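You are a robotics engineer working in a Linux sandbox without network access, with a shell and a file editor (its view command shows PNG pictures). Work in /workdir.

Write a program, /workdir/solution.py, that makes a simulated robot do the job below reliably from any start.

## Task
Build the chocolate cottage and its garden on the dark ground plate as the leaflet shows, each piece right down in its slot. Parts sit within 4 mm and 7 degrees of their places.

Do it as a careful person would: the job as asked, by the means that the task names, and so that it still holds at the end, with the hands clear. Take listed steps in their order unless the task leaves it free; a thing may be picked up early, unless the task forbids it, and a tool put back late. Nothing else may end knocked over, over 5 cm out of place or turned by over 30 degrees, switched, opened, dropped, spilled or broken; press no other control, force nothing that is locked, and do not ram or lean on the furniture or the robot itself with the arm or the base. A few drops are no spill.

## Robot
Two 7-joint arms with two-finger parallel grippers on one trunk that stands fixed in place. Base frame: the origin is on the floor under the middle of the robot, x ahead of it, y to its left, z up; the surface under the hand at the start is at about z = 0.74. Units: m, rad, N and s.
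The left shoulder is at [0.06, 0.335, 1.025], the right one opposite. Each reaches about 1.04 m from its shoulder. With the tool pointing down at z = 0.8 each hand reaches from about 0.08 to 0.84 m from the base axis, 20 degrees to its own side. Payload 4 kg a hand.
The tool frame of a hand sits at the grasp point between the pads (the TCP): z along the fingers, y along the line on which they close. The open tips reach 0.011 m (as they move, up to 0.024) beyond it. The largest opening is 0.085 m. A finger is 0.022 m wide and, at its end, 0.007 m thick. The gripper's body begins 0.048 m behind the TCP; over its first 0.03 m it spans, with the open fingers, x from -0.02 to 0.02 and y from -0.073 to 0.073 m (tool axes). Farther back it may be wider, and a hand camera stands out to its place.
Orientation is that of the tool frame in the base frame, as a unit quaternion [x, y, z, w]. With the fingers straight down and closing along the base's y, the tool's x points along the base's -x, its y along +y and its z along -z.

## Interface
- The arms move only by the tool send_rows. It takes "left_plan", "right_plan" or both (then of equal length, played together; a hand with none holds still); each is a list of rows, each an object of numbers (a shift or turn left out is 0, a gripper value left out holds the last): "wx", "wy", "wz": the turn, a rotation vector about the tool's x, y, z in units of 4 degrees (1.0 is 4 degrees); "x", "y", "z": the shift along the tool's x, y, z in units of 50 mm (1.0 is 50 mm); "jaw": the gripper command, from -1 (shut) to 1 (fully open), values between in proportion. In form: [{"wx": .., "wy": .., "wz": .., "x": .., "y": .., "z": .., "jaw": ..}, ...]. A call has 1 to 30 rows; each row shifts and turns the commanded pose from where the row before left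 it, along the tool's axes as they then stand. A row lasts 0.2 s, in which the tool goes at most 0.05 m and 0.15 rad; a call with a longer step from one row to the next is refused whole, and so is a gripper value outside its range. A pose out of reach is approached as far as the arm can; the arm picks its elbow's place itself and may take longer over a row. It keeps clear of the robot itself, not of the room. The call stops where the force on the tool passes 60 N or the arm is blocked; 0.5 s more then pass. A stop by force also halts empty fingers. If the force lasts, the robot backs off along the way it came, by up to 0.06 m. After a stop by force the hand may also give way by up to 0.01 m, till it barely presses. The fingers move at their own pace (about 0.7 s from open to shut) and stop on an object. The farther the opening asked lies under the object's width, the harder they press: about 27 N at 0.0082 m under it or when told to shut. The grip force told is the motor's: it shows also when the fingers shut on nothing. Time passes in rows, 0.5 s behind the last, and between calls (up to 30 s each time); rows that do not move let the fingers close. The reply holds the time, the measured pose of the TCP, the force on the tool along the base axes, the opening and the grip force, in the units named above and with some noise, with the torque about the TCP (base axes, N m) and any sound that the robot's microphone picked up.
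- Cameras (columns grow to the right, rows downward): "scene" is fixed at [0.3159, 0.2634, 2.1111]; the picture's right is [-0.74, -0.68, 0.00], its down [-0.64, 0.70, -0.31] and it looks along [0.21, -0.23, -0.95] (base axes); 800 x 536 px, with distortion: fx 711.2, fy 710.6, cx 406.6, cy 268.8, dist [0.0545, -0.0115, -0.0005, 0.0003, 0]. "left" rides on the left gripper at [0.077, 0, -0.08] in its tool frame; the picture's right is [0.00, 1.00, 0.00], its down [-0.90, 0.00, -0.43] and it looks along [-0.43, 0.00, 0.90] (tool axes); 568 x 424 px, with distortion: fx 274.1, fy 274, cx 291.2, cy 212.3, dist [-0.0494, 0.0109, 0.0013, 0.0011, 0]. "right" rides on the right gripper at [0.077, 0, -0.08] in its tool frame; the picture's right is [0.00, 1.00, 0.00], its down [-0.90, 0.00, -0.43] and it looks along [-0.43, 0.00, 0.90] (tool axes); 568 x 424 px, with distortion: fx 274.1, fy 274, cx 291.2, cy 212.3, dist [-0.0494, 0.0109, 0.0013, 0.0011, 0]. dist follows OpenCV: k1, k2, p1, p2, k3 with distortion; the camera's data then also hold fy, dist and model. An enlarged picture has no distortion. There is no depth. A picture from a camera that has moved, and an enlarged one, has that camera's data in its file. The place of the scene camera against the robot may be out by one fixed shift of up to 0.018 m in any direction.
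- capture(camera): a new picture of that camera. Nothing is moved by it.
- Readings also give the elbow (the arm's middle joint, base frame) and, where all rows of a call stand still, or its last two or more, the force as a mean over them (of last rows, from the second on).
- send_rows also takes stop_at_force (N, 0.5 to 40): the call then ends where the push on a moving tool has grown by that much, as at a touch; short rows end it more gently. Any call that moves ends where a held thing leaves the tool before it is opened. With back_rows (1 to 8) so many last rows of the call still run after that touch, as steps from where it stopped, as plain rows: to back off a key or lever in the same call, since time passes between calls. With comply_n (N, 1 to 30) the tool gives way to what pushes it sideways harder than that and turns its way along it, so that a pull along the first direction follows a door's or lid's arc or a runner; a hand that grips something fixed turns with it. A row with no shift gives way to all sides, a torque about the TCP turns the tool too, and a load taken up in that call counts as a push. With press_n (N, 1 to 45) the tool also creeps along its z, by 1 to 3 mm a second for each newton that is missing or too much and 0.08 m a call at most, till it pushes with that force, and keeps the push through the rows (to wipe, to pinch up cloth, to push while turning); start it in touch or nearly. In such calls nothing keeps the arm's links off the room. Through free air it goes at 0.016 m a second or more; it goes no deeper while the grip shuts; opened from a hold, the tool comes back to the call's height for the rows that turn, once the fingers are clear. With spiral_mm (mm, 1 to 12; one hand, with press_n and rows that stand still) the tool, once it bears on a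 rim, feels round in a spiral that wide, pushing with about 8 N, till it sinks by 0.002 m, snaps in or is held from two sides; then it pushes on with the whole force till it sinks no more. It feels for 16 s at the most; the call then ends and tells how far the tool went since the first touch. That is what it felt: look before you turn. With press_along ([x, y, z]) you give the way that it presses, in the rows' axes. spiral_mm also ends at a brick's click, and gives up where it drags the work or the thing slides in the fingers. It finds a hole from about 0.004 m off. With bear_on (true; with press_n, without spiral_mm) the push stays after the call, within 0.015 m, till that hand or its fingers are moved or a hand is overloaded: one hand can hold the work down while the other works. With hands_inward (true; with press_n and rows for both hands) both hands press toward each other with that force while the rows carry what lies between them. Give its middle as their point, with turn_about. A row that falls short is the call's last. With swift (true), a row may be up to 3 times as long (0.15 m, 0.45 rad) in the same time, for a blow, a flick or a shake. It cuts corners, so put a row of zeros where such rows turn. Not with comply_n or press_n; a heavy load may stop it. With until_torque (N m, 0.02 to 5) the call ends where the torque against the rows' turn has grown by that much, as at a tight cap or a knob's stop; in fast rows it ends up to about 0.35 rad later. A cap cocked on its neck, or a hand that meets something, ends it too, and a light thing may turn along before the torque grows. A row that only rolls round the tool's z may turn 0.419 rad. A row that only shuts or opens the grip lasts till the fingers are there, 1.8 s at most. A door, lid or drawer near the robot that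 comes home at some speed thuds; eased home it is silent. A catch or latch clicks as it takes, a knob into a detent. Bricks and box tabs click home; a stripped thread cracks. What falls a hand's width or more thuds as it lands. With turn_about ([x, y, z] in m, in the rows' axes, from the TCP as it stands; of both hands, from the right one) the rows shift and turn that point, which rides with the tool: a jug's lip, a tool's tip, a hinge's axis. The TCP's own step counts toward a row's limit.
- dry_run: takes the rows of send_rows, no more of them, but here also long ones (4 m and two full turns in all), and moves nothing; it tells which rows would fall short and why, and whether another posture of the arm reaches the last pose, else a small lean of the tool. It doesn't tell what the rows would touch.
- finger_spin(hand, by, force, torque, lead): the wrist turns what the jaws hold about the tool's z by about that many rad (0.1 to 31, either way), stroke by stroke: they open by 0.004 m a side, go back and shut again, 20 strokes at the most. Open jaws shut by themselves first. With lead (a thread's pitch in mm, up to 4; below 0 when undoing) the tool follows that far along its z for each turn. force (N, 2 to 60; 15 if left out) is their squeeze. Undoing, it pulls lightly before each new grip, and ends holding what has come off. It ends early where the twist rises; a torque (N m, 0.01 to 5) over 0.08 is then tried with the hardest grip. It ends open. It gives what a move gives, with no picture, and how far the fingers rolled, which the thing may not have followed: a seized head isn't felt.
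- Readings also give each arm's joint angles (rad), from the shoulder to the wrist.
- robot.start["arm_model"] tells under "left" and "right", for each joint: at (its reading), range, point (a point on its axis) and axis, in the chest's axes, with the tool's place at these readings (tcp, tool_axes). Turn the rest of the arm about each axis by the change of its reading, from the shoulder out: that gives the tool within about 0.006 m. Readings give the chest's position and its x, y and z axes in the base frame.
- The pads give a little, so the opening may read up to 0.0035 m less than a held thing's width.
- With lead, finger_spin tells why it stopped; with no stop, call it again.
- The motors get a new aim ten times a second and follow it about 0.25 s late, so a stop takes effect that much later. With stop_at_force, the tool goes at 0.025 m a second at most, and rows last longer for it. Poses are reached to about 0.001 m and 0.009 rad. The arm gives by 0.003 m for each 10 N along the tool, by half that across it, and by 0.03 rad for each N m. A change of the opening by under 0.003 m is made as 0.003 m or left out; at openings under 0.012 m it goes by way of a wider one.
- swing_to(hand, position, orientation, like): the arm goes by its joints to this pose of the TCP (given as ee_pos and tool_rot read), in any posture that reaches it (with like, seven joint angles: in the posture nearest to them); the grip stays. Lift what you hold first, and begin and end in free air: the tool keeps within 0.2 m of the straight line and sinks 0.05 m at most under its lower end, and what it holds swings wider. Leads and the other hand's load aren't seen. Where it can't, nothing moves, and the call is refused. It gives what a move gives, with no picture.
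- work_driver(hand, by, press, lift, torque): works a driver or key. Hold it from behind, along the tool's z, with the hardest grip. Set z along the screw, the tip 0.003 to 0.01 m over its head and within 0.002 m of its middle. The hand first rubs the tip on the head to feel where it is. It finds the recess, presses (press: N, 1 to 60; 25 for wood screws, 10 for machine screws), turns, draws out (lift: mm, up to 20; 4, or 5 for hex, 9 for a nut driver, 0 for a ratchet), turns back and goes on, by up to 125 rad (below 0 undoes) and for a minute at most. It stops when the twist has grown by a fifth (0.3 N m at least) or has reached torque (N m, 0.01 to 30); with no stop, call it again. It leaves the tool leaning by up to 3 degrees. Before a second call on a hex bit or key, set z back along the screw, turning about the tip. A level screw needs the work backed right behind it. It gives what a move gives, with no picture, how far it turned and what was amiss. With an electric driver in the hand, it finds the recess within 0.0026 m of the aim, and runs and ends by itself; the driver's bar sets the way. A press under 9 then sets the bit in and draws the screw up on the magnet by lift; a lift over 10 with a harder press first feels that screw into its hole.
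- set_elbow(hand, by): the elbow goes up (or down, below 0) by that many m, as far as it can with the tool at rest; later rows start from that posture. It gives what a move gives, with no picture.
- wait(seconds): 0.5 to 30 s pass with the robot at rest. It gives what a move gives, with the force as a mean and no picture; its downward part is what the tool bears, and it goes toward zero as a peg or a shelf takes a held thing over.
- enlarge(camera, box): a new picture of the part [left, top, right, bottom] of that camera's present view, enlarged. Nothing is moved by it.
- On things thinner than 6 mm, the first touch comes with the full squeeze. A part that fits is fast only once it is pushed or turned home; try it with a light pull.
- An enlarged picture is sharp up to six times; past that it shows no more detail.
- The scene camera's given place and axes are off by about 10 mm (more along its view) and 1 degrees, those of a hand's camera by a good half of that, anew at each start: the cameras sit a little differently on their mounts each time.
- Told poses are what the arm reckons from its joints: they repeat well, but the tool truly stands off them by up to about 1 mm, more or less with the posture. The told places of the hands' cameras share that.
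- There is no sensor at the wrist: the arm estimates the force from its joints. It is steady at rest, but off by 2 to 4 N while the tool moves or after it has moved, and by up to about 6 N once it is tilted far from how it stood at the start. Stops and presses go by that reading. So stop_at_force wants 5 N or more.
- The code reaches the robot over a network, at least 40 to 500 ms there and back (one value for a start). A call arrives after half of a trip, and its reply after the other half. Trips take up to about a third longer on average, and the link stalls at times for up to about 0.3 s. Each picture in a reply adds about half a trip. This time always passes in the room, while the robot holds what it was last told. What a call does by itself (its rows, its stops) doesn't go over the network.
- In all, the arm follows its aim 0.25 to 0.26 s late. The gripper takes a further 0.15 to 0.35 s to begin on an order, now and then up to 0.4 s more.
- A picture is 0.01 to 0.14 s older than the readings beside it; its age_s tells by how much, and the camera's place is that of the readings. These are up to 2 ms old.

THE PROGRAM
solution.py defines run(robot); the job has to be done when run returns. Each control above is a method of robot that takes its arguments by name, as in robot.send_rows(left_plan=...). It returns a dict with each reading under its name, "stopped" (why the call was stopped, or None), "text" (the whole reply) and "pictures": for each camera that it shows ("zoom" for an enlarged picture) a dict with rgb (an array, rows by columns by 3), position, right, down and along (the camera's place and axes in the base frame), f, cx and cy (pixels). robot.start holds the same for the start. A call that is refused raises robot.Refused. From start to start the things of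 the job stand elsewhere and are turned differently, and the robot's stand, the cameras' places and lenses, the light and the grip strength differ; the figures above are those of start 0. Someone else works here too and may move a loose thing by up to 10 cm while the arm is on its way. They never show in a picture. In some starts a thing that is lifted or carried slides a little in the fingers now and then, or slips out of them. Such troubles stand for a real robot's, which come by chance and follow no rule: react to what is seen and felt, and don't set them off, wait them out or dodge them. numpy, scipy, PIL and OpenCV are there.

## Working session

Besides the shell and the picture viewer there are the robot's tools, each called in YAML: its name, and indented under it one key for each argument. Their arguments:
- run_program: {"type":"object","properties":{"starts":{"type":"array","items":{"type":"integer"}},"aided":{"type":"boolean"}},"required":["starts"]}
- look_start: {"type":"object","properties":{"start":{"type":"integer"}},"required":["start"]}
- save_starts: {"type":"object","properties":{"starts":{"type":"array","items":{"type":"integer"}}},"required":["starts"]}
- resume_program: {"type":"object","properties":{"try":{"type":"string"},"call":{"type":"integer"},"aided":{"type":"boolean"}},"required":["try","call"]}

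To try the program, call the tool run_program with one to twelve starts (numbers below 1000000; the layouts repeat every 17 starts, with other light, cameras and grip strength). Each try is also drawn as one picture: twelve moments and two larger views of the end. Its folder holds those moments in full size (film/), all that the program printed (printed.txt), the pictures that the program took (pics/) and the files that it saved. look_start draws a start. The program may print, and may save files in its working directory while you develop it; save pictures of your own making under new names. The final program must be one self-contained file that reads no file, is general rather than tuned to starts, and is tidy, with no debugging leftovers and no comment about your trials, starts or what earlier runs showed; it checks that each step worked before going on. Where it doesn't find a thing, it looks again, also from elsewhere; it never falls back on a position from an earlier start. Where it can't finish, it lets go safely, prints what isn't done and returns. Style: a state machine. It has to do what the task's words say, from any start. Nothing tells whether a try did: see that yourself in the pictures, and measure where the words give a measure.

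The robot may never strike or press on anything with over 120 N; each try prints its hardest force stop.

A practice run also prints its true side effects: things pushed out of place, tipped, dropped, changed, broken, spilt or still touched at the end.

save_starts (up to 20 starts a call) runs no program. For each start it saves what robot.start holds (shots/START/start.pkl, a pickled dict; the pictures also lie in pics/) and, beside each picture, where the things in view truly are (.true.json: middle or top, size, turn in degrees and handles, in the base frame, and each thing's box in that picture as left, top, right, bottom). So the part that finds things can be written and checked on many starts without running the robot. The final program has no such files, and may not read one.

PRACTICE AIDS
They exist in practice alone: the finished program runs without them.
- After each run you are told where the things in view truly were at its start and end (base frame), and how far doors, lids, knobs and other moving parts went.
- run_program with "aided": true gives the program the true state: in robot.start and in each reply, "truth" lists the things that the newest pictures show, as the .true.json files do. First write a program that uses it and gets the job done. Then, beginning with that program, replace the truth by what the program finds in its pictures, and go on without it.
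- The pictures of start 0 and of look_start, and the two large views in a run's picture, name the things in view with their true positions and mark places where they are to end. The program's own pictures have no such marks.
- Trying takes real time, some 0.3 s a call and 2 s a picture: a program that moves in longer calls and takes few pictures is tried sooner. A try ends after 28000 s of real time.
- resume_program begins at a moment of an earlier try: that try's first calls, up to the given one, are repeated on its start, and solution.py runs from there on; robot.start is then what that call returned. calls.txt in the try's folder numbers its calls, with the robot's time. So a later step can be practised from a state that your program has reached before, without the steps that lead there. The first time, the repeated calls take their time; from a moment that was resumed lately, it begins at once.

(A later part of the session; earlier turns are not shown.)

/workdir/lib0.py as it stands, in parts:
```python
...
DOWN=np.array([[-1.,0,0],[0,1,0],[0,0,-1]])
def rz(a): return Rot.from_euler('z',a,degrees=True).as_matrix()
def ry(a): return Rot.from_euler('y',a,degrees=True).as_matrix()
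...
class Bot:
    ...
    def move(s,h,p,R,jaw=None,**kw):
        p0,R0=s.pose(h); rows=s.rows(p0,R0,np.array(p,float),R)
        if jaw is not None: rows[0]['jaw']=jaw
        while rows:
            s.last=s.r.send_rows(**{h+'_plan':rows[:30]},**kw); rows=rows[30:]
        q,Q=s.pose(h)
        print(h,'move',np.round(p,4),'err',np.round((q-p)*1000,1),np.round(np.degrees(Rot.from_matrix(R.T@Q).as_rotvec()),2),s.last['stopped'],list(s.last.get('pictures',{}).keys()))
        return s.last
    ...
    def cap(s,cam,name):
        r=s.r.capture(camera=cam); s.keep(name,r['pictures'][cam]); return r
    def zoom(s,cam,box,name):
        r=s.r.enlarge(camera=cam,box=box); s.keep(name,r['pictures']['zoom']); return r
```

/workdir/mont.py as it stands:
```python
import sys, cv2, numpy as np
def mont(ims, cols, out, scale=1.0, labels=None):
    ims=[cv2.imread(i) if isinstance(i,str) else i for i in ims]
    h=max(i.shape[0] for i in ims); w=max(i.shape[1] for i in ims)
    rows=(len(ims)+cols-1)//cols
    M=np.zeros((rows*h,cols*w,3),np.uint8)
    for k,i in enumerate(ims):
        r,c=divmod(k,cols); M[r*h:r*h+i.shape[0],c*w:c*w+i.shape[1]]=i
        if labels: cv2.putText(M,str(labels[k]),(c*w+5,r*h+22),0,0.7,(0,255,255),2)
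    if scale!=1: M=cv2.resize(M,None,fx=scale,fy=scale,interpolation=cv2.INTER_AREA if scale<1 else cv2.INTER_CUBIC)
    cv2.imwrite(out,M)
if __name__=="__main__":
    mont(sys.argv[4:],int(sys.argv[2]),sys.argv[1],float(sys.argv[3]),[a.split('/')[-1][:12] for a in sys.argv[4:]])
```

View /workdir/v/a.png

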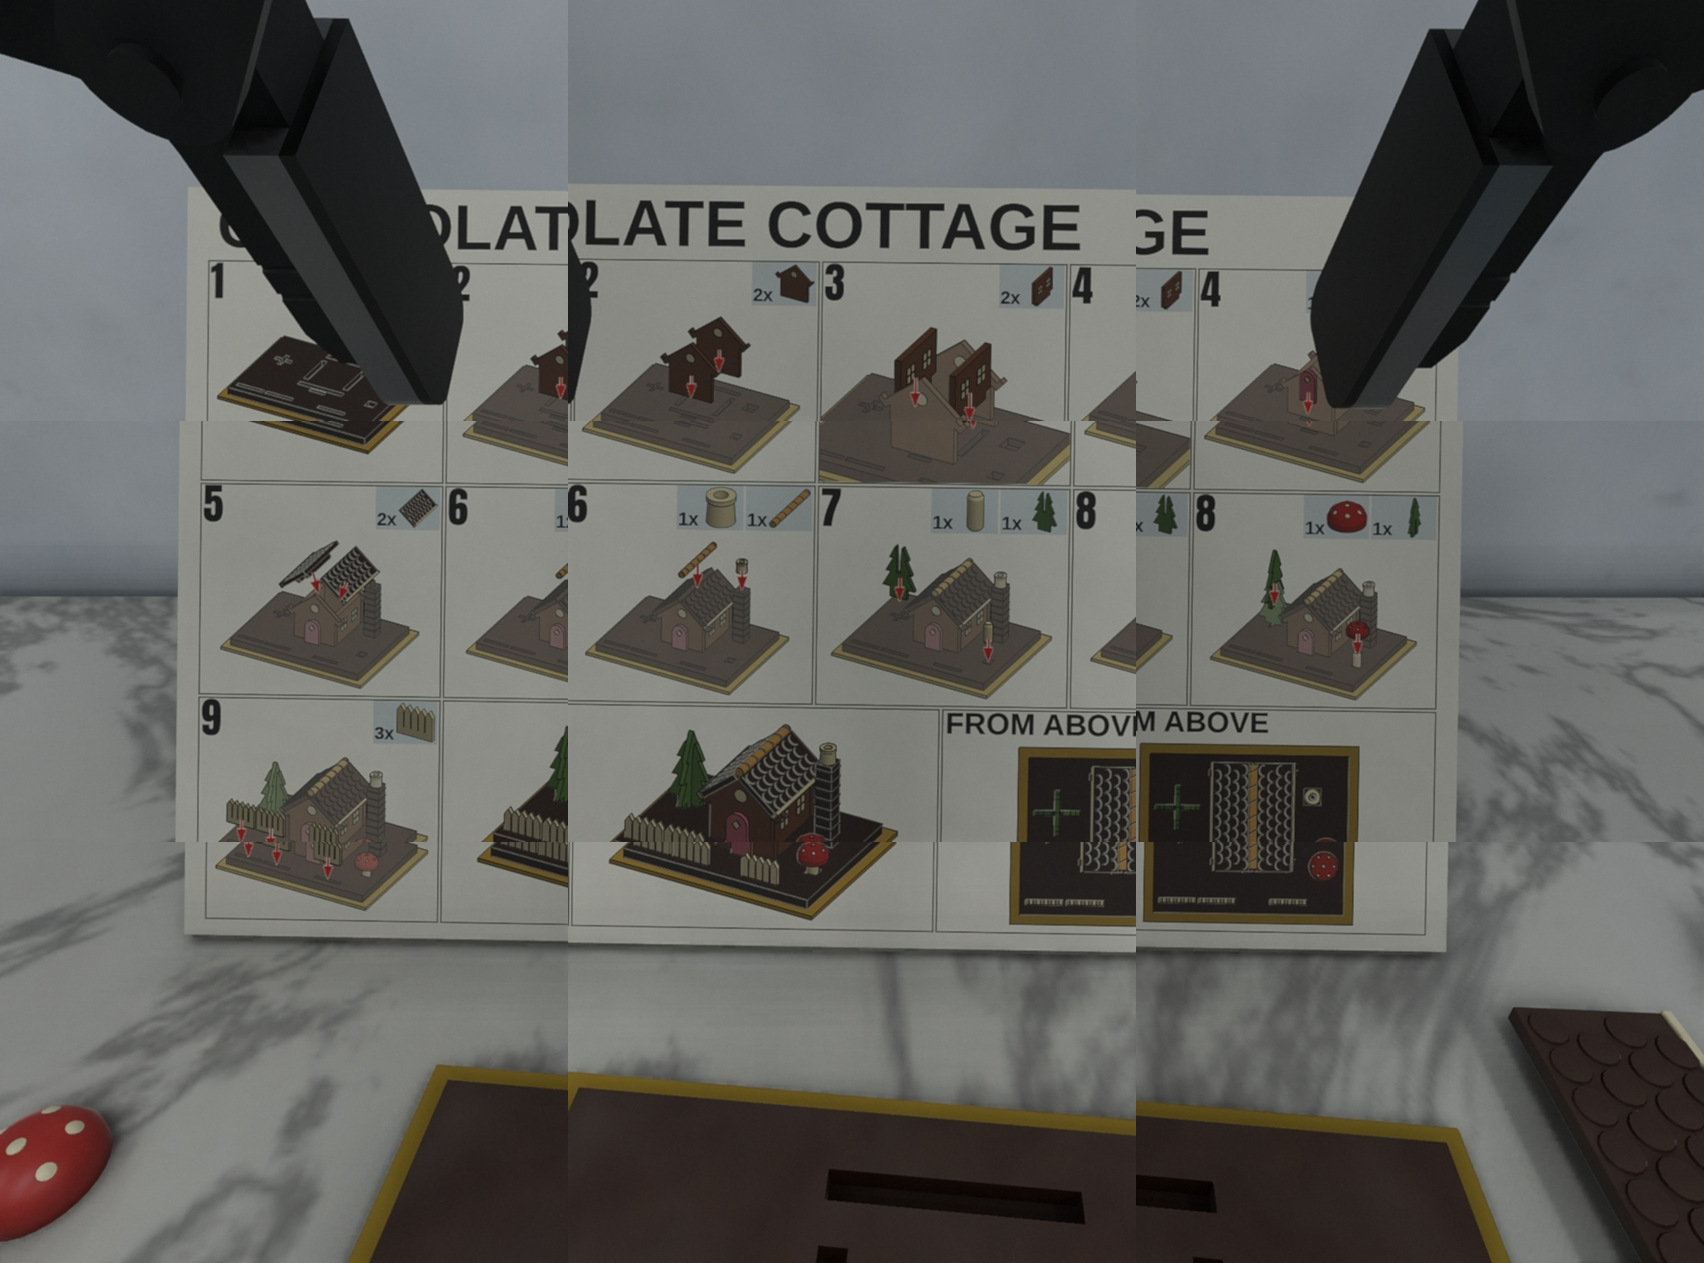

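```bash
cd /workdir; cat >> lib0.py <<'E'
    def zoomat(s,cam,pic,P,half,name):
        d=np.array(P)-pic['position']; z=d@pic['along']
        u=pic['cx']+pic['f']*(d@pic['right'])/z; v=pic['cy']+pic['f']*(d@pic['down'])/z
        hw=half; hh=half*0.75
        u=np.clip(u,hw,568-hw); v=np.clip(v,hh,424-hh)
        return s.zoom(cam,[float(u-hw),float(v-hh),float(u+hw),float(v+hh)],name)
    def look(s,h,target,dist,R):
        cam=np.array([0.077,0,-0.08]); al=np.array([-0.43,0,0.903])
        p=np.array(target)-R@al*dist-R@cam
        return s.move(h,p,R)
E
cat lib0.py > solution.py; cat >> solution.py <<'E'
def run(robot):
    b=Bot(robot)
    r=b.move('left',[0.5,0.35,1.1],DOWN)
    b.move('right',[0.78,-0.05,1.02],ry(-50)@DOWN)
    r=b.cap('right','leaf_r')
    k=0
    for y in (30,100,170,240):
        for x in (120,205,290,375):
            b.zoom('right',[x,y,x+100,y+75],'leaf_z%d'%k); k+=1
    b.move('right',[0.55,-0.3,1.0],DOWN)
    for nm,h,tg,d,R in [('rr','right',[0.62,-0.33,0.78],0.25,DOWN),('rr2','right',[0.64,-0.33,0.78],0.22,ry(-30)@DOWN),('roof','right',[0.8,-0.32,0.75],0.22,DOWN),('roof2','right',[0.8,-0.32,0.75],0.22,rz(-60)@DOWN),('wafer','right',[0.726,-0.507,0.745],0.2,DOWN),
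        ('plate','right',[0.72,-0.07,0.757],0.27,ry(20)@DOWN),('plate2','right',[0.72,-0.07,0.757],0.25,DOWN)]:
        b.look(h,tg,d,R); b.cap(h,nm)
    b.move('right',[0.55,-0.3,1.0],DOWN)
    for nm,h,tg,d,R in [('lr','left',[0.64,0.27,0.80],0.25,DOWN),('lr2','left',[0.64,0.27,0.80],0.27,ry(-30)@DOWN),('hat','left',[0.8,0.23,0.75],0.25,DOWN)]:
        b.look(h,tg,d,R); b.cap(h,nm)
E
```

```text
(no output)
```

run_program:
  starts: [0]

```text
start 0: the program ran to its end; ended at 39 s after 41 calls; force stops 0; side effects: none; picture: runs/003_start0/film.png
truly, at the start (base frame, m): chocolate ground plate middle [0.722, -0.071, 0.748], turned -95.0 degrees; chocolate gable middle [0.709, 0.341, 0.792], turned -82.0 degrees; chocolate gable middle [0.66, 0.334, 0.792], turned -82.0 degrees; chocolate side wall middle [0.61, 0.327, 0.775], turned -82.0 degrees; chocolate side wall middle [0.561, 0.32, 0.775], turned -82.0 degrees; pink chocolate door middle [0.578, 0.201, 0.77], turned -82.0 degrees; chocolate chimney middle [0.711, 0.22, 0.799], turned -82.0 degrees; toadstool stalk middle [0.642, 0.21, 0.76], turned -82.0 degrees; lower tree half middle [0.662, -0.295, 0.787], turned -98.0 degrees; upper tree half middle [0.65, -0.384, 0.794], turned -98.0 degrees; chocolate fence middle [0.613, -0.288, 0.762], turned -98.0 degrees; chocolate fence middle [0.6, -0.377, 0.762], turned -98.0 degrees; chocolate fence middle [0.563, -0.281, 0.762], turned -98.0 degrees; chocolate roof middle [0.789, -0.274, 0.749], turned -93.0 degrees; chocolate roof middle [0.832, -0.379, 0.749], turned -111.0 degrees; wafer roll middle [0.726, -0.507, 0.745], turned -119.0 degrees
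truly, at the end (base frame, m): chocolate ground plate middle [0.722, -0.071, 0.748], turned -95.0 degrees; chocolate gable middle [0.709, 0.341, 0.792], turned -82.0 degrees; chocolate gable middle [0.66, 0.334, 0.792], turned -82.0 degrees; chocolate side wall middle [0.61, 0.327, 0.775], turned -82.0 degrees; pink chocolate door middle [0.578, 0.201, 0.77], turned -82.0 degrees; chocolate chimney middle [0.711, 0.22, 0.799], turned -82.0 degrees; toadstool stalk middle [0.642, 0.21, 0.76], turned -82.0 degrees; lower tree half middle [0.662, -0.295, 0.787], turned -98.0 degrees; upper tree half middle [0.65, -0.384, 0.794], turned -98.0 degrees; chocolate fence middle [0.613, -0.288, 0.762], turned -98.0 degrees; chocolate fence middle [0.6, -0.377, 0.762], turned -98.0 degrees; chocolate fence middle [0.563, -0.281, 0.762], turned -98.0 degrees; chocolate roof middle [0.789, -0.274, 0.749], turned -93.0 degrees; chocolate roof middle [0.832, -0.379, 0.749], turned -111.0 degrees; wafer roll middle [0.726, -0.507, 0.745], turned -119.0 degrees; chimney top middle [0.79, 0.294, 0.749], turned -73.0 degrees
left move [0.5  0.35 1.1 ] err [-0.6  0.2  0.4] [0.11 0.   0.  ] None []
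right move [ 0.78 -0.05  1.02] err [-0.3 -0.1 -0.1] [-0.1   0.46 -0.21] None []
right move [ 0.55 -0.3   1.  ] err [-0.4  1.4 -1.8] [-0.34 -1.03  0.  ] None []
right move [ 0.5895 -0.33    0.9258] err [-0.7 -0.3 -1. ] [0.23 0.69 0.11] None []
right move [ 0.5654 -0.33    0.874 ] err [-0.2 -0.5 -0.3] [ 0.03 -0.27  0.11] None []
right move [ 0.7824 -0.32    0.8687] err [-2.9 -1.3 -0.2] [-0.11 -0.46  0.23] None []
right move [ 0.7912 -0.3048  0.8687] err [-9.2 -8.3 -1. ] [ -0.39  -0.44 -33.54] None []
right move [ 0.717  -0.507   0.8456] err [-0.6 -0.6  0.5] [-0.11 -0.46  0.  ] None []
right move [ 0.7393 -0.07    0.9243] err [ -13.  -229.9  -43. ] [ -0.04 -10.71   0.23] None []
right move [ 0.6895 -0.07    0.9028] err [-0.3 -0.1  0.5] [0.23 0.   0.11] None []
right move [ 0.55 -0.3   1.  ] err [-0.2 -1.4 -1.2] [-0.34 -0.11 -0.11] None []
left move [0.6095 0.27   0.9458] err [ 0.5 -0.6  0.1] [ 0.   -0.11  0.  ] None []
left move [0.5242 0.27   0.9223] err [-0.1  1.   0.6] [ 0.11  0.09 -0.03] None []
left move [0.7695 0.23   0.8958] err [-1.2  0.4 -0.9] [ 0.11 -0.46  0.  ] None []
```

```bash
cd /workdir; python3 -c "
from mont import mont
import cv2
D='runs/003_start0/'
g=lambda i: cv2.convertScaleAbs(cv2.imread(i),alpha=1.5)
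ims=[g(D+f'leaf_z{i}.png')[::-1,::-1].copy() for i in range(15,-1,-1)]
mont(ims[:8],4,'v/a.png',0.9); mont(ims[8:],4,'v/b.png',0.9)
mont([g(D+n+'.png')[::-1,::-1].copy() for n in 'leaf_r rr rr2 roof roof2 wafer plate plate2 lr lr2 hat'.split()],3,'v/c.png')
"
```

```text
(no output)
```

View /workdir/v/a.png

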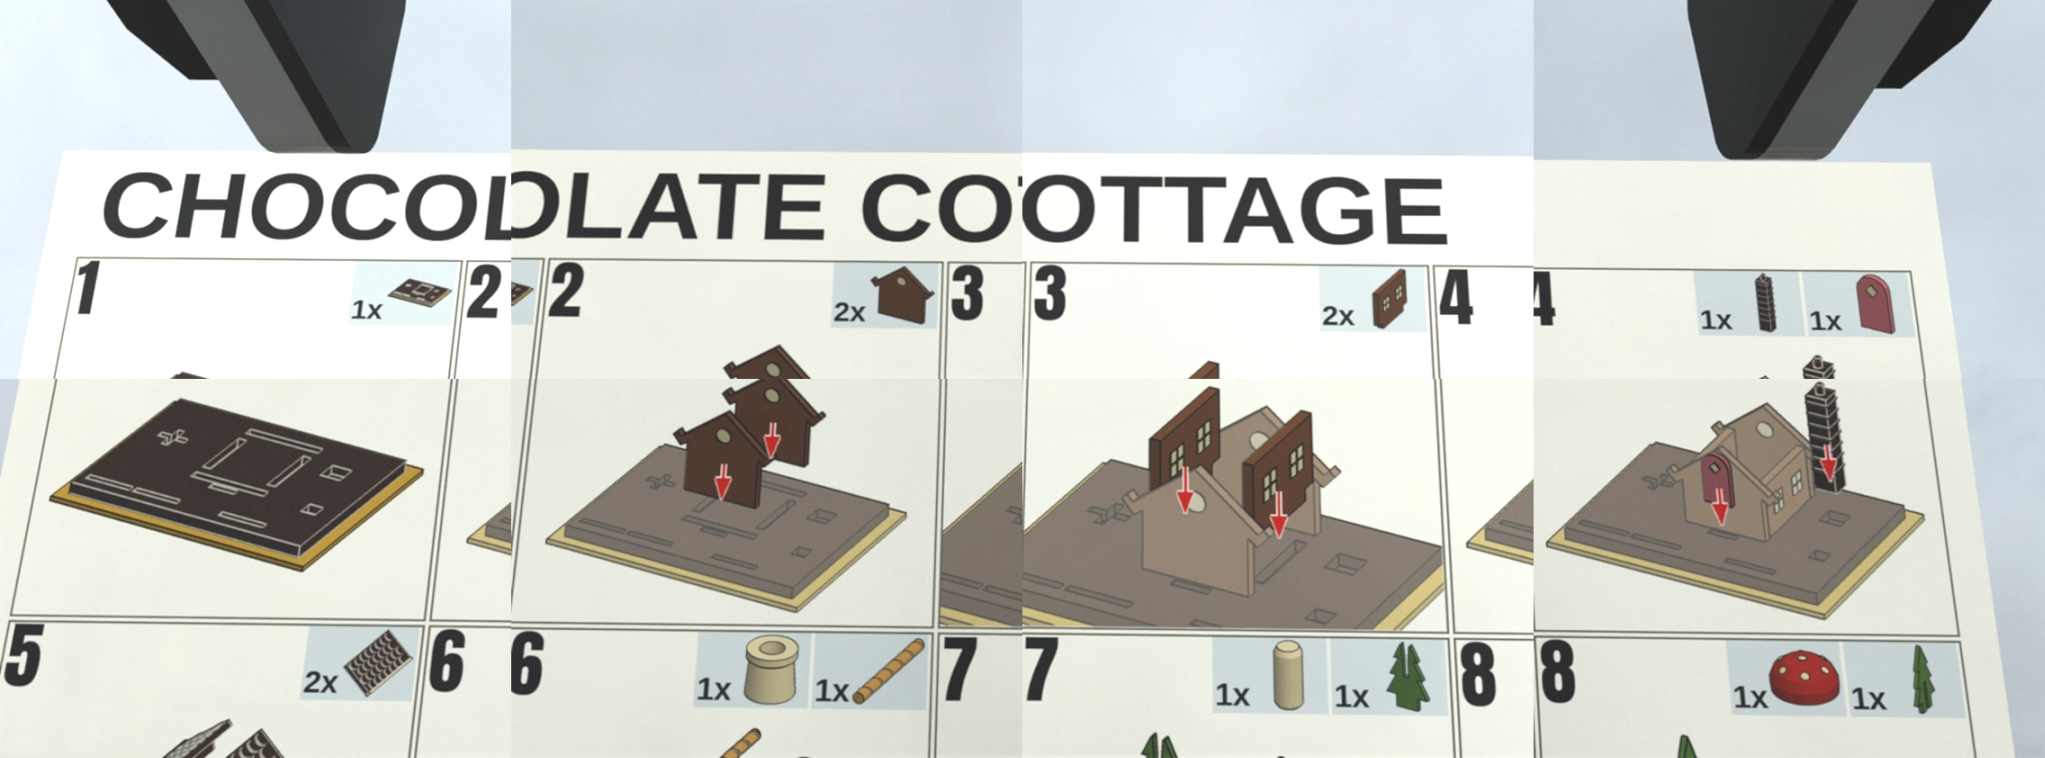

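View /workdir/v/b.png

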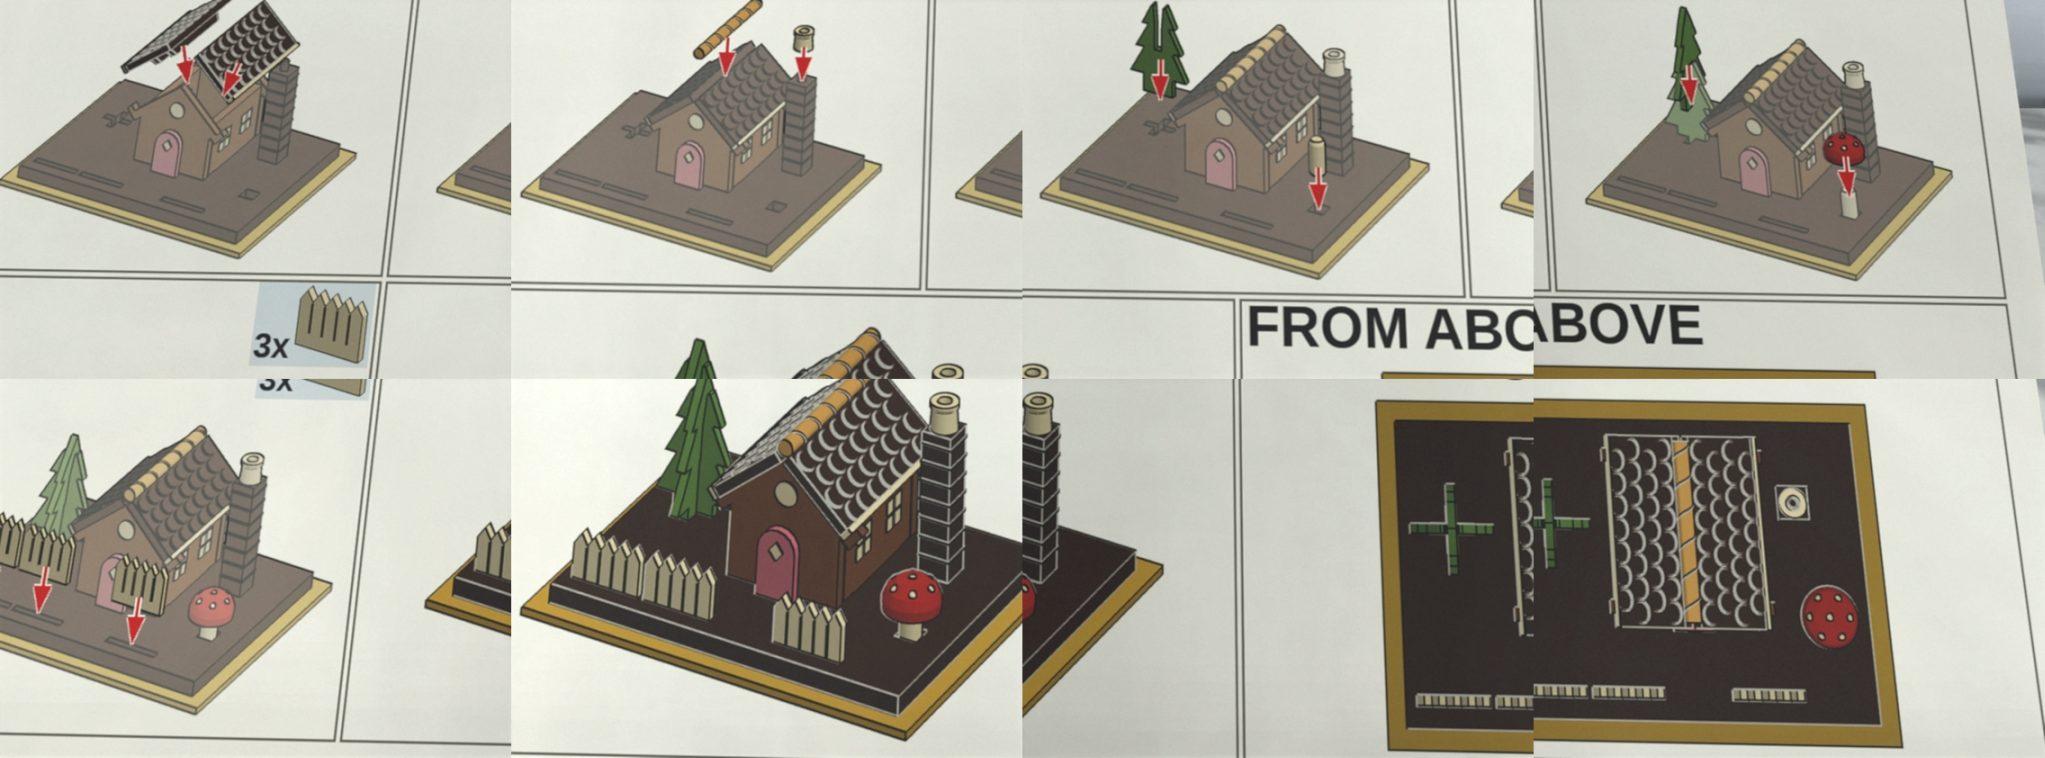

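View /workdir/v/c.png

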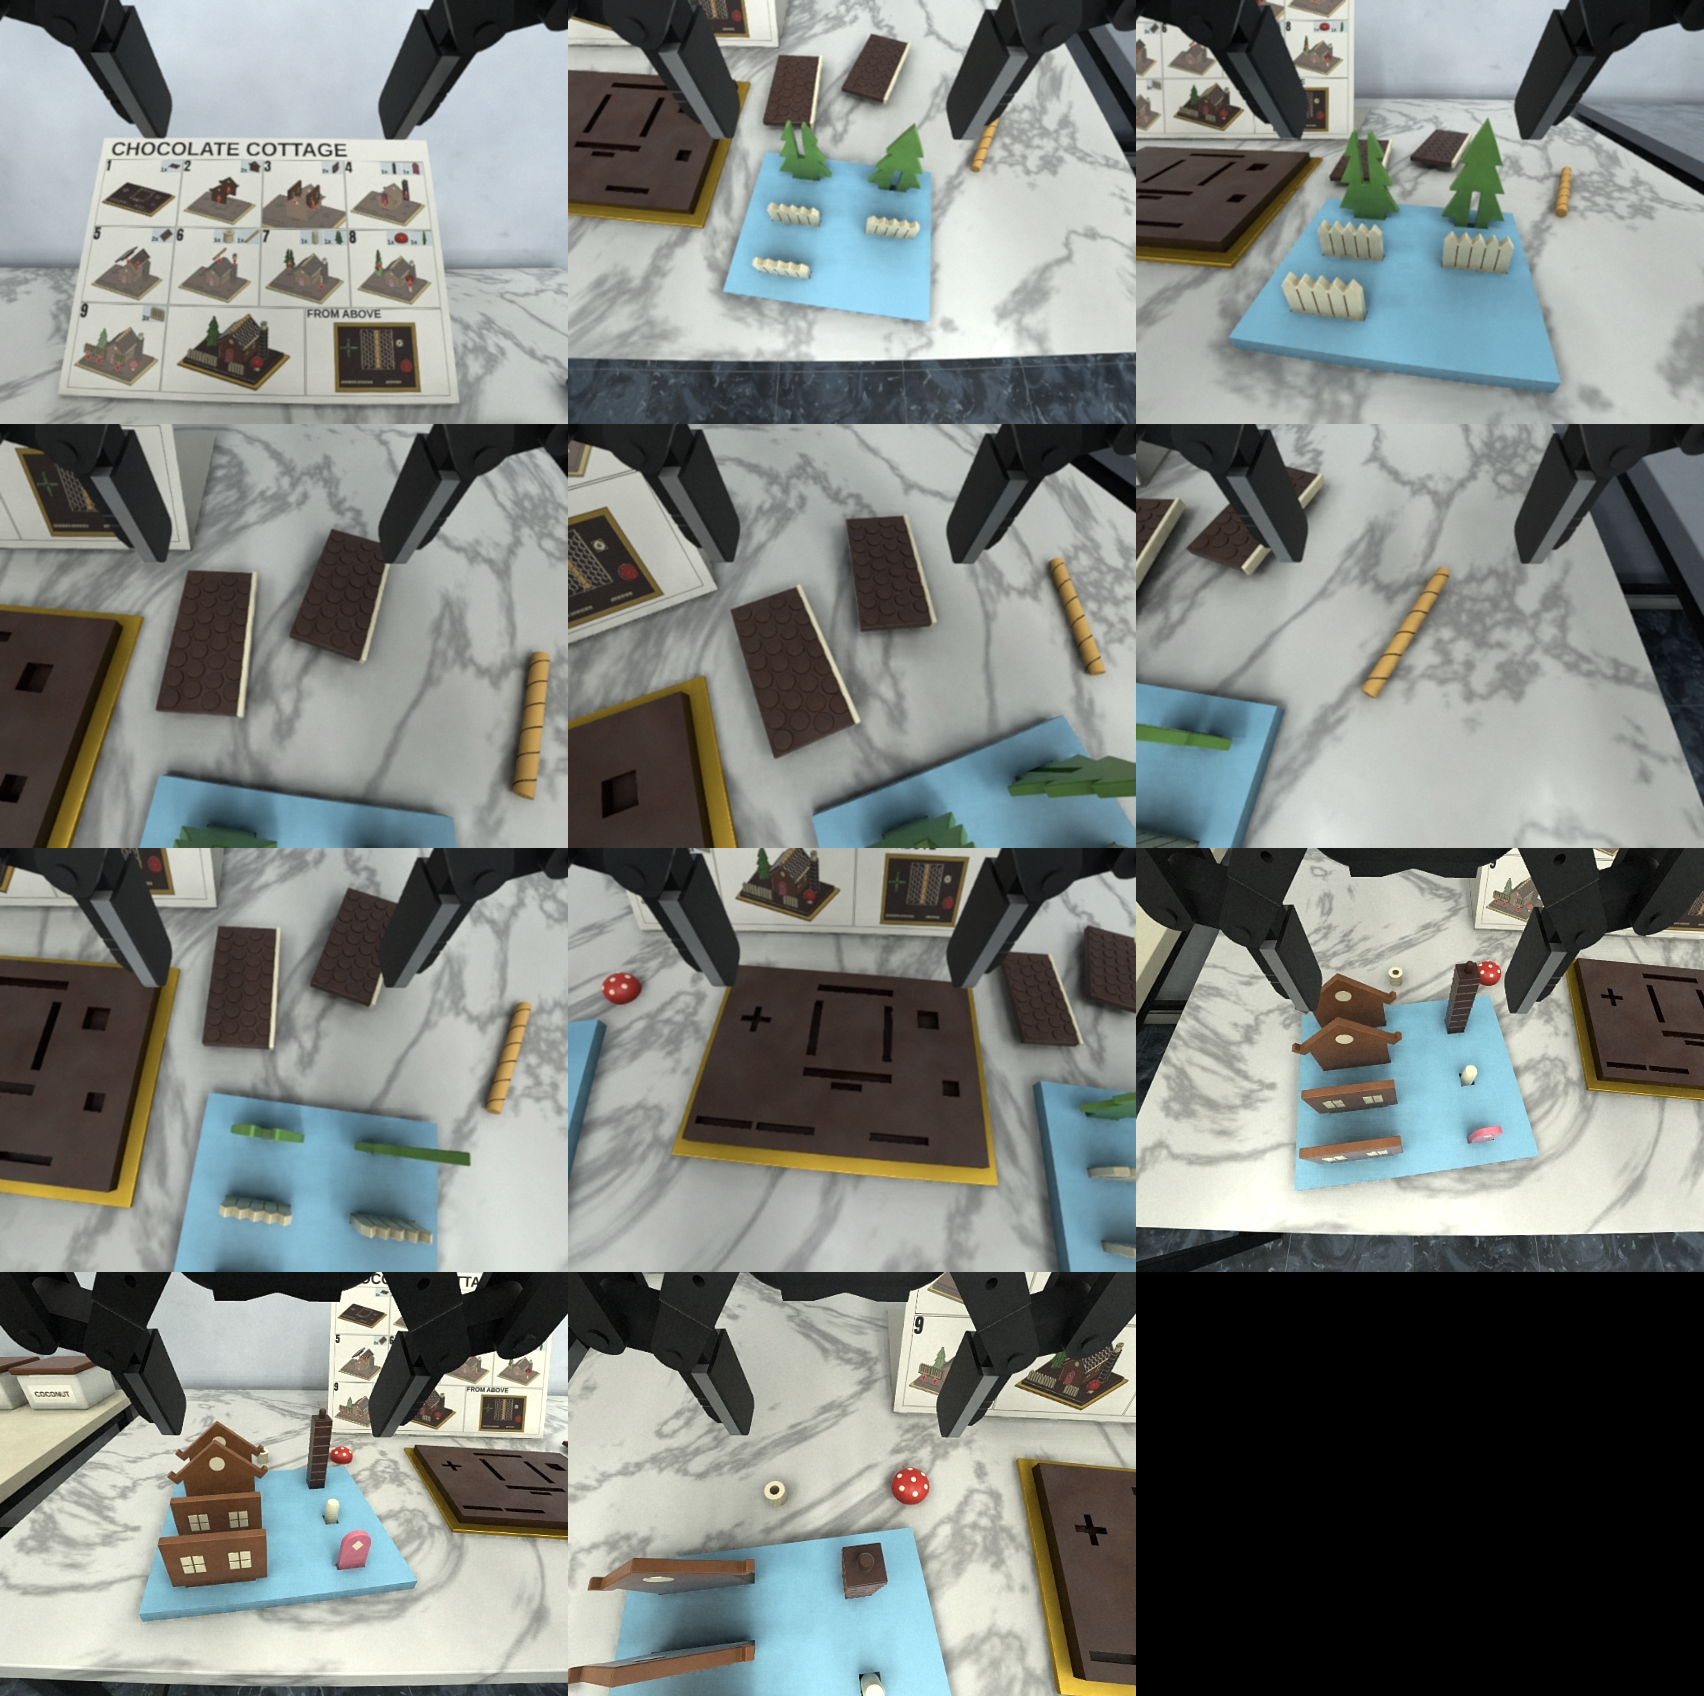

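```bash
cd /workdir; cat > truth.py <<'E'
import json,glob,numpy as np
def things(s):
    out=[]
    for f in sorted(glob.glob(f'shots/{s}/pics/*.true.json')):
        for t in json.load(open(f))['things']:
            if not any(t['name']==o['name'] and t['centre']==o['centre'] for o in out): out.append(t)
    return out
if __name__=='__main__':
    import pickle
    for s in range(17):
        T=things(s); st=pickle.load(open(f'shots/{s}/start.pkl','rb'))
        def g(n): return ' '.join('(%.3f %.3f %4.0f)'%(t['centre'][0],t['centre'][1],t['yaw']) for t in T if t['name']==n)
        print(s,'z',T[0]['foot_top_z'],'plate',g('chocolate ground plate'),'gab',g('chocolate gable'),'lt',g('lower tree half'),'roof',g('chocolate roof'),'waf',g('wafer roll'),'hat',g('toadstool hat'),'top',g('chimney top'),st['chest position'],st['left_ee_pos'],st['right_ee_pos'])
    S={}
    for s in range(17):
        for t in things(s): S.setdefault(t['name'],set()).add((tuple(t['size']),t['tilt']))
    print(S)
E
python3 truth.py
```

```text
0 z [0.74, 0.757] plate (0.722 -0.071  -95) gab (0.709 0.341  -82) (0.660 0.334  -82) lt (0.662 -0.295  -98) roof (0.789 -0.274  -93) (0.832 -0.379 -111) waf (0.726 -0.507 -119) hat  top  [0.0001, 0.0002, 1.0247] [0.5201, 0.1566, 0.9807] [0.4731, -0.2675, 1.0678]
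1 z [0.74, 0.757] plate (0.705 -0.030  -64) gab (0.700 0.329  -93) (0.650 0.331  -93) lt (0.677 -0.336  -97) roof (0.830 -0.280  -86) (0.870 -0.384  -97) waf (0.785 -0.482  -90) hat  top  [-0.0002, 0.0002, 1.0248] [0.5071, 0.1958, 1.0341] [0.3074, -0.5743, 1.0722]
2 z [0.74, 0.757] plate (0.699 -0.049  -85) gab (0.697 0.320  -81) (0.647 0.311  -81) lt (0.656 -0.302  -96) roof (0.777 -0.248 -102) (0.891 -0.366 -114) waf (0.695 -0.487  -55) hat  top  [-0.0001, 0.0001, 1.0248] [0.5008, 0.2108, 1.0282] [0.475, -0.2628, 1.0537]
3 z [0.74, 0.757] plate (0.733 -0.051  -79) gab (0.687 0.321  -86) (0.637 0.318  -86) lt (0.650 -0.273  -81) roof (0.778 -0.278 -100) (0.792 -0.383  -92) waf (0.692 -0.506  -71) hat  top  [-0.0001, -0.0, 1.0247] [0.4374, 0.1431, 1.0531] [0.4286, -0.1675, 1.0764]
4 z [0.74, 0.757] plate (0.707 -0.018 -100) gab (0.702 0.328  -88) (0.652 0.326  -88) lt (0.664 -0.238  -89) roof (0.774 -0.231 -102) (0.789 -0.371  -67) waf (0.757 -0.486  -68) hat  top  [-0.0001, -0.0, 1.0248] [0.3103, 0.573, 1.0622] [0.4985, -0.216, 1.0452]
5 z [0.74, 0.757] plate (0.666 -0.038 -105) gab (0.723 0.361  -75) (0.675 0.347  -75) lt (0.664 -0.259  -84) roof (0.783 -0.277  -99) (0.778 -0.392  -94) waf (0.736 -0.488 -104) hat  top  [0.0002, 0.0, 1.0248] [0.511, 0.1853, 1.01] [0.309, -0.5708, 1.085]
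6 z [0.74, 0.757] plate (0.682 -0.074  -94) gab (0.711 0.324  -89) (0.661 0.323  -89) lt (0.643 -0.312  -73) roof (0.782 -0.262  -91) (0.853 -0.375  -95) waf (0.850 -0.478 -101) hat  top  [0.0001, -0.0, 1.0248] [0.5058, 0.1993, 1.0173] [0.4817, -0.2503, 1.0746]
7 z [0.74, 0.757] plate (0.674 -0.057  -90) gab (0.694 0.290  -89) (0.644 0.289  -89) lt (0.668 -0.336  -99) roof (0.786 -0.275  -77) (0.807 -0.376 -103) waf (0.822 -0.474 -115) hat  top  [0.0001, -0.0001, 1.0248] [0.5148, 0.1727, 1.0057] [0.4804, -0.2537, 1.0045]
8 z [0.74, 0.757] plate (0.685 -0.059  -81) gab (0.723 0.297  -89) (0.673 0.296  -89) lt (0.648 -0.298  -88) roof (0.757 -0.288  -83) (0.774 -0.384  -75) waf (0.670 -0.489 -117) hat  top  [0.0002, 0.0, 1.0247] [0.5004, 0.2122, 1.0149] [0.4982, -0.2176, 1.0341]
9 z [0.74, 0.757] plate (0.697 -0.046  -76) gab (0.735 0.346  -74) (0.687 0.332  -74) lt (0.657 -0.305 -102) roof (0.777 -0.266  -89) (0.852 -0.359 -107) waf (0.761 -0.462 -111) hat  top  [-0.0001, -0.0001, 1.0249] [0.514, 0.1756, 1.0388] [0.5101, -0.1883, 0.9824]
10 z [0.74, 0.757] plate (0.669 -0.074  -93) gab (0.710 0.306  -83) (0.661 0.300  -83) lt (0.668 -0.318  -97) roof (0.780 -0.282  -83) (0.790 -0.372  -84) waf (0.897 -0.463  -60) hat  top  [-0.0001, 0.0002, 1.0248] [0.4479, 0.1064, 1.0581] [0.5066, -0.2798, 1.0351]
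11 z [0.74, 0.757] plate (0.663 -0.052 -101) gab (0.747 0.330  -86) (0.698 0.327  -86) lt (0.638 -0.295  -89) roof (0.801 -0.275  -68) (0.792 -0.393  -95) waf (0.739 -0.481 -122) hat  top  [0.0001, -0.0001, 1.0247] [0.3195, 0.5623, 1.0744] [0.4904, -0.2346, 1.032]
12 z [0.74, 0.757] plate (0.669 -0.032  -95) gab (0.764 0.335  -96) (0.714 0.340  -96) lt (0.660 -0.302  -83) roof (0.821 -0.244 -103) (0.790 -0.338  -93) waf (0.663 -0.498  -83) hat  top  [0.0001, 0.0001, 1.0248] [0.4851, 0.2457, 1.0552] [0.4348, -0.1501, 1.0484]
13 z [0.74, 0.757] plate (0.699 -0.062  -94) gab (0.755 0.285 -102) (0.706 0.295 -102) lt (0.664 -0.316 -103) roof (0.785 -0.256 -100) (0.861 -0.384  -94) waf (0.651 -0.502  -81) hat  top  [-0.0002, -0.0001, 1.0248] [0.4943, 0.2256, 0.9999] [0.4711, -0.2716, 1.0702]
14 z [0.74, 0.757] plate (0.696 -0.059  -88) gab (0.742 0.310  -79) (0.693 0.301  -79) lt (0.660 -0.267  -90) roof (0.792 -0.285  -88) (0.775 -0.389  -98) waf (0.820 -0.488  -50) hat  top  [0.0, 0.0001, 1.0247] [0.5209, 0.1552, 0.9793] [0.4973, -0.2186, 1.009]
15 z [0.74, 0.757] plate (0.707 -0.065  -97) gab (0.724 0.307  -79) (0.675 0.297  -79) lt (0.681 -0.289  -93) roof (0.784 -0.265  -85) (0.795 -0.387 -104) waf (0.692 -0.490  -72) hat  top  [0.0001, -0.0001, 1.0249] [0.5115, 0.1829, 1.0073] [0.4939, -0.228, 1.0681]
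16 z [0.74, 0.757] plate (0.700 -0.031 -100) gab (0.754 0.342  -81) (0.705 0.334  -81) lt (0.643 -0.246  -84) roof (0.827 -0.266 -116) (0.763 -0.390  -88) waf (0.735 -0.495  -69) hat  top  [-0.0001, 0.0, 1.0248] [0.5007, 0.2116, 0.9869] [0.4355, -0.148, 1.0561]
{'chocolate ground plate': {((0.264, 0.204, 0.017), 0)}, 'chocolate gable': {((0.107, 0.008, 0.096), 0)}, 'chocolate side wall': {((0.082, 0.008, 0.063), 0)}, 'pink chocolate door': {((0.026, 0.006, 0.052), 0)}, 'chocolate chimney': {((0.02, 0.02, 0.111), 0)}, 'toadstool stalk': {((0.014, 0.014, 0.033), 0)}, 'lower tree half': {((0.054, 0.006, 0.087), 0)}, 'upper tree half': {((0.054, 0.006, 0.101), 0)}, 'chocolate fence': {((0.046, 0.006, 0.037), 0)}, 'chocolate roof': {((0.058, 0.116, 0.018), 0)}, 'wafer roll': {((0.011, 0.011, 0.11), 90)}}
```

```bash
cd /workdir
cat lib0.py > solution.py; cat >> solution.py <<'E'
def show(tag,r,h):
    print(tag,r['time_s'],r[h+'_ee_pos'],r[h+'_tool_rot'],r[h+'_force'],r[h+'_opening'],r['stopped'])
def run(robot):
    b=Bot(robot)
    r=b.move('left',[0.55,0.2,1.0],rz(40)@DOWN)
    for i in range(4): show('zero',robot.send_rows(left_plan=[{}]),'left')
    show('wait',robot.wait(seconds=1),'left')
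    for i in range(6): show('x.3',robot.send_rows(left_plan=[{'x':0.006}]),'left')
    for i in range(6): show('z.3',robot.send_rows(left_plan=[{'z':0.006}]),'left')
    for i in range(4): show('wx.2',robot.send_rows(left_plan=[{'wx':0.05}]),'left')
    show('big',robot.send_rows(left_plan=[{'z':-0.9}]*2),'left')
    for i in range(3): show('zero',robot.send_rows(left_plan=[{}]),'left')
    show('big',robot.send_rows(left_plan=[{'z':0.9}]*2),'left')
    for i in range(3): show('zero',robot.send_rows(left_plan=[{}]),'left')
    r=robot.dry_run(left_plan=[{'x':-4},{'x':-4},{'wz':30}]); print(r)
    r=robot.dry_run(left_plan=[{'x':-1},{'wz':-30}]); print(r)
    for j in (0.5,0,-0.5,-0.7,-0.8,-0.9,-1,1):
        r=robot.send_rows(left_plan=[{'jaw':j}]); show('jaw%g'%j,r,'left')
    b.last=r
    r=robot.swing_to(hand='left',position=[0.5,0.15,1.0],orientation=[float(v) for v in Rot.from_matrix(rz(90)@DOWN).as_quat()]); print(r['text'])
    r=robot.set_elbow(hand='left',by=-0.1); print(r['text'])
    r=robot.send_rows(left_plan=[{'x':0.5}]*4+[{'x':-0.5}]*4); print(r['left_joint angles'],r['left_elbow'])
E
```

```text
(no output)
```

run_program:
  starts: [0]

```text
start 0: the program ran to its end; ended at 49 s after 43 calls; force stops 0; side effects: none; picture: runs/004_start0/film.png
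truly, at the start (base frame, m): chocolate ground plate middle [0.722, -0.071, 0.748], turned -95.0 degrees; chocolate gable middle [0.709, 0.341, 0.792], turned -82.0 degrees; chocolate gable middle [0.66, 0.334, 0.792], turned -82.0 degrees; chocolate side wall middle [0.61, 0.327, 0.775], turned -82.0 degrees; chocolate side wall middle [0.561, 0.32, 0.775], turned -82.0 degrees; pink chocolate door middle [0.578, 0.201, 0.77], turned -82.0 degrees; chocolate chimney middle [0.711, 0.22, 0.799], turned -82.0 degrees; toadstool stalk middle [0.642, 0.21, 0.76], turned -82.0 degrees; lower tree half middle [0.662, -0.295, 0.787], turned -98.0 degrees; upper tree half middle [0.65, -0.384, 0.794], turned -98.0 degrees; chocolate fence middle [0.613, -0.288, 0.762], turned -98.0 degrees; chocolate fence middle [0.6, -0.377, 0.762], turned -98.0 degrees; chocolate fence middle [0.563, -0.281, 0.762], turned -98.0 degrees; chocolate roof middle [0.789, -0.274, 0.749], turned -93.0 degrees; chocolate roof middle [0.832, -0.379, 0.749], turned -111.0 degrees; wafer roll middle [0.726, -0.507, 0.745], turned -119.0 degrees
truly, at the end (base frame, m): chocolate ground plate middle [0.722, -0.071, 0.748], turned -95.0 degrees; chocolate gable middle [0.709, 0.341, 0.792], turned -82.0 degrees; chocolate gable middle [0.66, 0.334, 0.792], turned -82.0 degrees; chocolate side wall middle [0.61, 0.327, 0.775], turned -82.0 degrees; chocolate side wall middle [0.561, 0.32, 0.775], turned -82.0 degrees; pink chocolate door middle [0.578, 0.201, 0.77], turned -82.0 degrees; chocolate chimney middle [0.711, 0.22, 0.799], turned -82.0 degrees; toadstool stalk middle [0.642, 0.21, 0.76], turned -82.0 degrees; lower tree half middle [0.662, -0.295, 0.787], turned -98.0 degrees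; upper tree half middle [0.65, -0.384, 0.794], turned -98.0 degrees; chocolate fence middle [0.613, -0.288, 0.762], turned -98.0 degrees; chocolate fence middle [0.6, -0.377, 0.762], turned -98.0 degrees; chocolate fence middle [0.563, -0.281, 0.762], turned -98.0 degrees; chocolate roof middle [0.789, -0.274, 0.749], turned -93.0 degrees; chocolate roof middle [0.832, -0.379, 0.749], turned -111.0 degrees; wafer roll middle [0.726, -0.507, 0.745], turned -119.0 degrees
oint 4 at its end (1 is at the shoulder); short by 0.147 m and 0.0 rad; no clear posture reaches the last pose from here)', 'pictures': {}}
{'stopped': None, 'text': 'every row is in reach', 'every row is in reach': '', 'pictures': {}}
jaw0.5 29.9 [0.5483, 0.1984, 0.9982] [-0.341, 0.94, -0.009, 0.002] [-1.3, 0.2, 0.1] 0.0645 None
jaw0 31.2 [0.5483, 0.1984, 0.9982] [-0.341, 0.94, -0.009, 0.002] [-1.4, 0.1, 0.0] 0.0425 None
jaw-0.5 32.4 [0.5483, 0.1984, 0.9982] [-0.341, 0.94, -0.009, 0.002] [-1.4, 0.2, 0.1] 0.0213 None
jaw-0.7 33.7 [0.5483, 0.1984, 0.9982] [-0.341, 0.94, -0.009, 0.002] [-1.4, 0.1, 0.1] 0.0125 None
jaw-0.8 35.1 [0.5483, 0.1984, 0.9982] [-0.341, 0.94, -0.009, 0.002] [-1.3, 0.2, 0.1] 0.0085 None
jaw-0.9 36.8 [0.5483, 0.1984, 0.9982] [-0.341, 0.94, -0.009, 0.002] [-1.4, 0.1, 0.1] 0.0032 None
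jaw-1 38.1 [0.5483, 0.1984, 0.9982] [-0.341, 0.94, -0.009, 0.002] [-1.5, 0.1, -0.1] 0.0 None
jaw1 40.0 [0.5483, 0.1984, 0.9982] [-0.341, 0.94, -0.009, 0.002] [-1.4, 0.1, -0.1] 0.0853 None
time_s: 43.0
left_ee_pos: [0.4993, 0.1499, 1.0006]
left_tool_rot: [0.707, -0.707, -0.002, -0.001]
left_force: [0.1, 0.2, -0.6]
left_moment: [0.12, 0.0, 0.12]
left_opening: 0.0853
left_gripper_force: 0.0
left_joint angles: [0.386, 0.433, -0.002, 1.45, 0.003, 1.262, 1.182]
left_elbow: [0.2259, 0.2679, 1.4071]
right_ee_pos: [0.4731, -0.2675, 1.0678]
right_tool_rot: [0.0, 1.0, 0.0, 0.001]
right_force: [-0.1, 1.6, -1.1]
right_moment: [-0.2, -0.02, 0.0]
right_opening: 0.0853
right_gripper_force: 0.0
right_joint angles: [-0.637, 0.571, -1.342, 1.459, 0.555, 1.543, 2.459]
right_elbow: [0.2319, -0.4698, 1.382]
chest position: [0.0001, 0.0002, 1.0247]
chest axes: [[1.0, 0.0, 0.0], [0.0, 1.0, 0.0], [0.0, 0.0, 1.0]]
time_s: 46.6
left_ee_pos: [0.4995, 0.1501, 1.0]
left_tool_rot: [-0.707, 0.708, 0.001, 0.001]
left_force: [-0.3, 0.8, 0.1]
left_moment: [-0.01, -0.03, 0.17]
left_opening: 0.0853
left_gripper_force: 0.1
left_joint angles: [-0.29, 0.852, -1.435, 1.426, 0.843, 1.566, 0.489]
left_elbow: [0.3568, 0.43, 1.3061]
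right_ee_pos: [0.4731, -0.2674, 1.0678]
right_tool_rot: [0.0, 1.0, 0.0, 0.001]
right_force: [0.2, 2.0, -0.7]
right_moment: [-0.28, 0.04, 0.02]
right_opening: 0.0853
right_gripper_force: 0.0
right_joint angles: [-0.637, 0.571, -1.342, 1.459, 0.555, 1.543, 2.459]
right_elbow: [0.2319, -0.4698, 1.382]
chest position: [0.0001, 0.0002, 1.0247]
chest axes: [[1.0, 0.0, 0.0], [0.0, 1.0, 0.0], [0.0, 0.0, 1.0]]
[-0.29, 0.857, -1.445, 1.426, 0.85, 1.571, 0.483] [0.358, 0.4301, 1.305]
```

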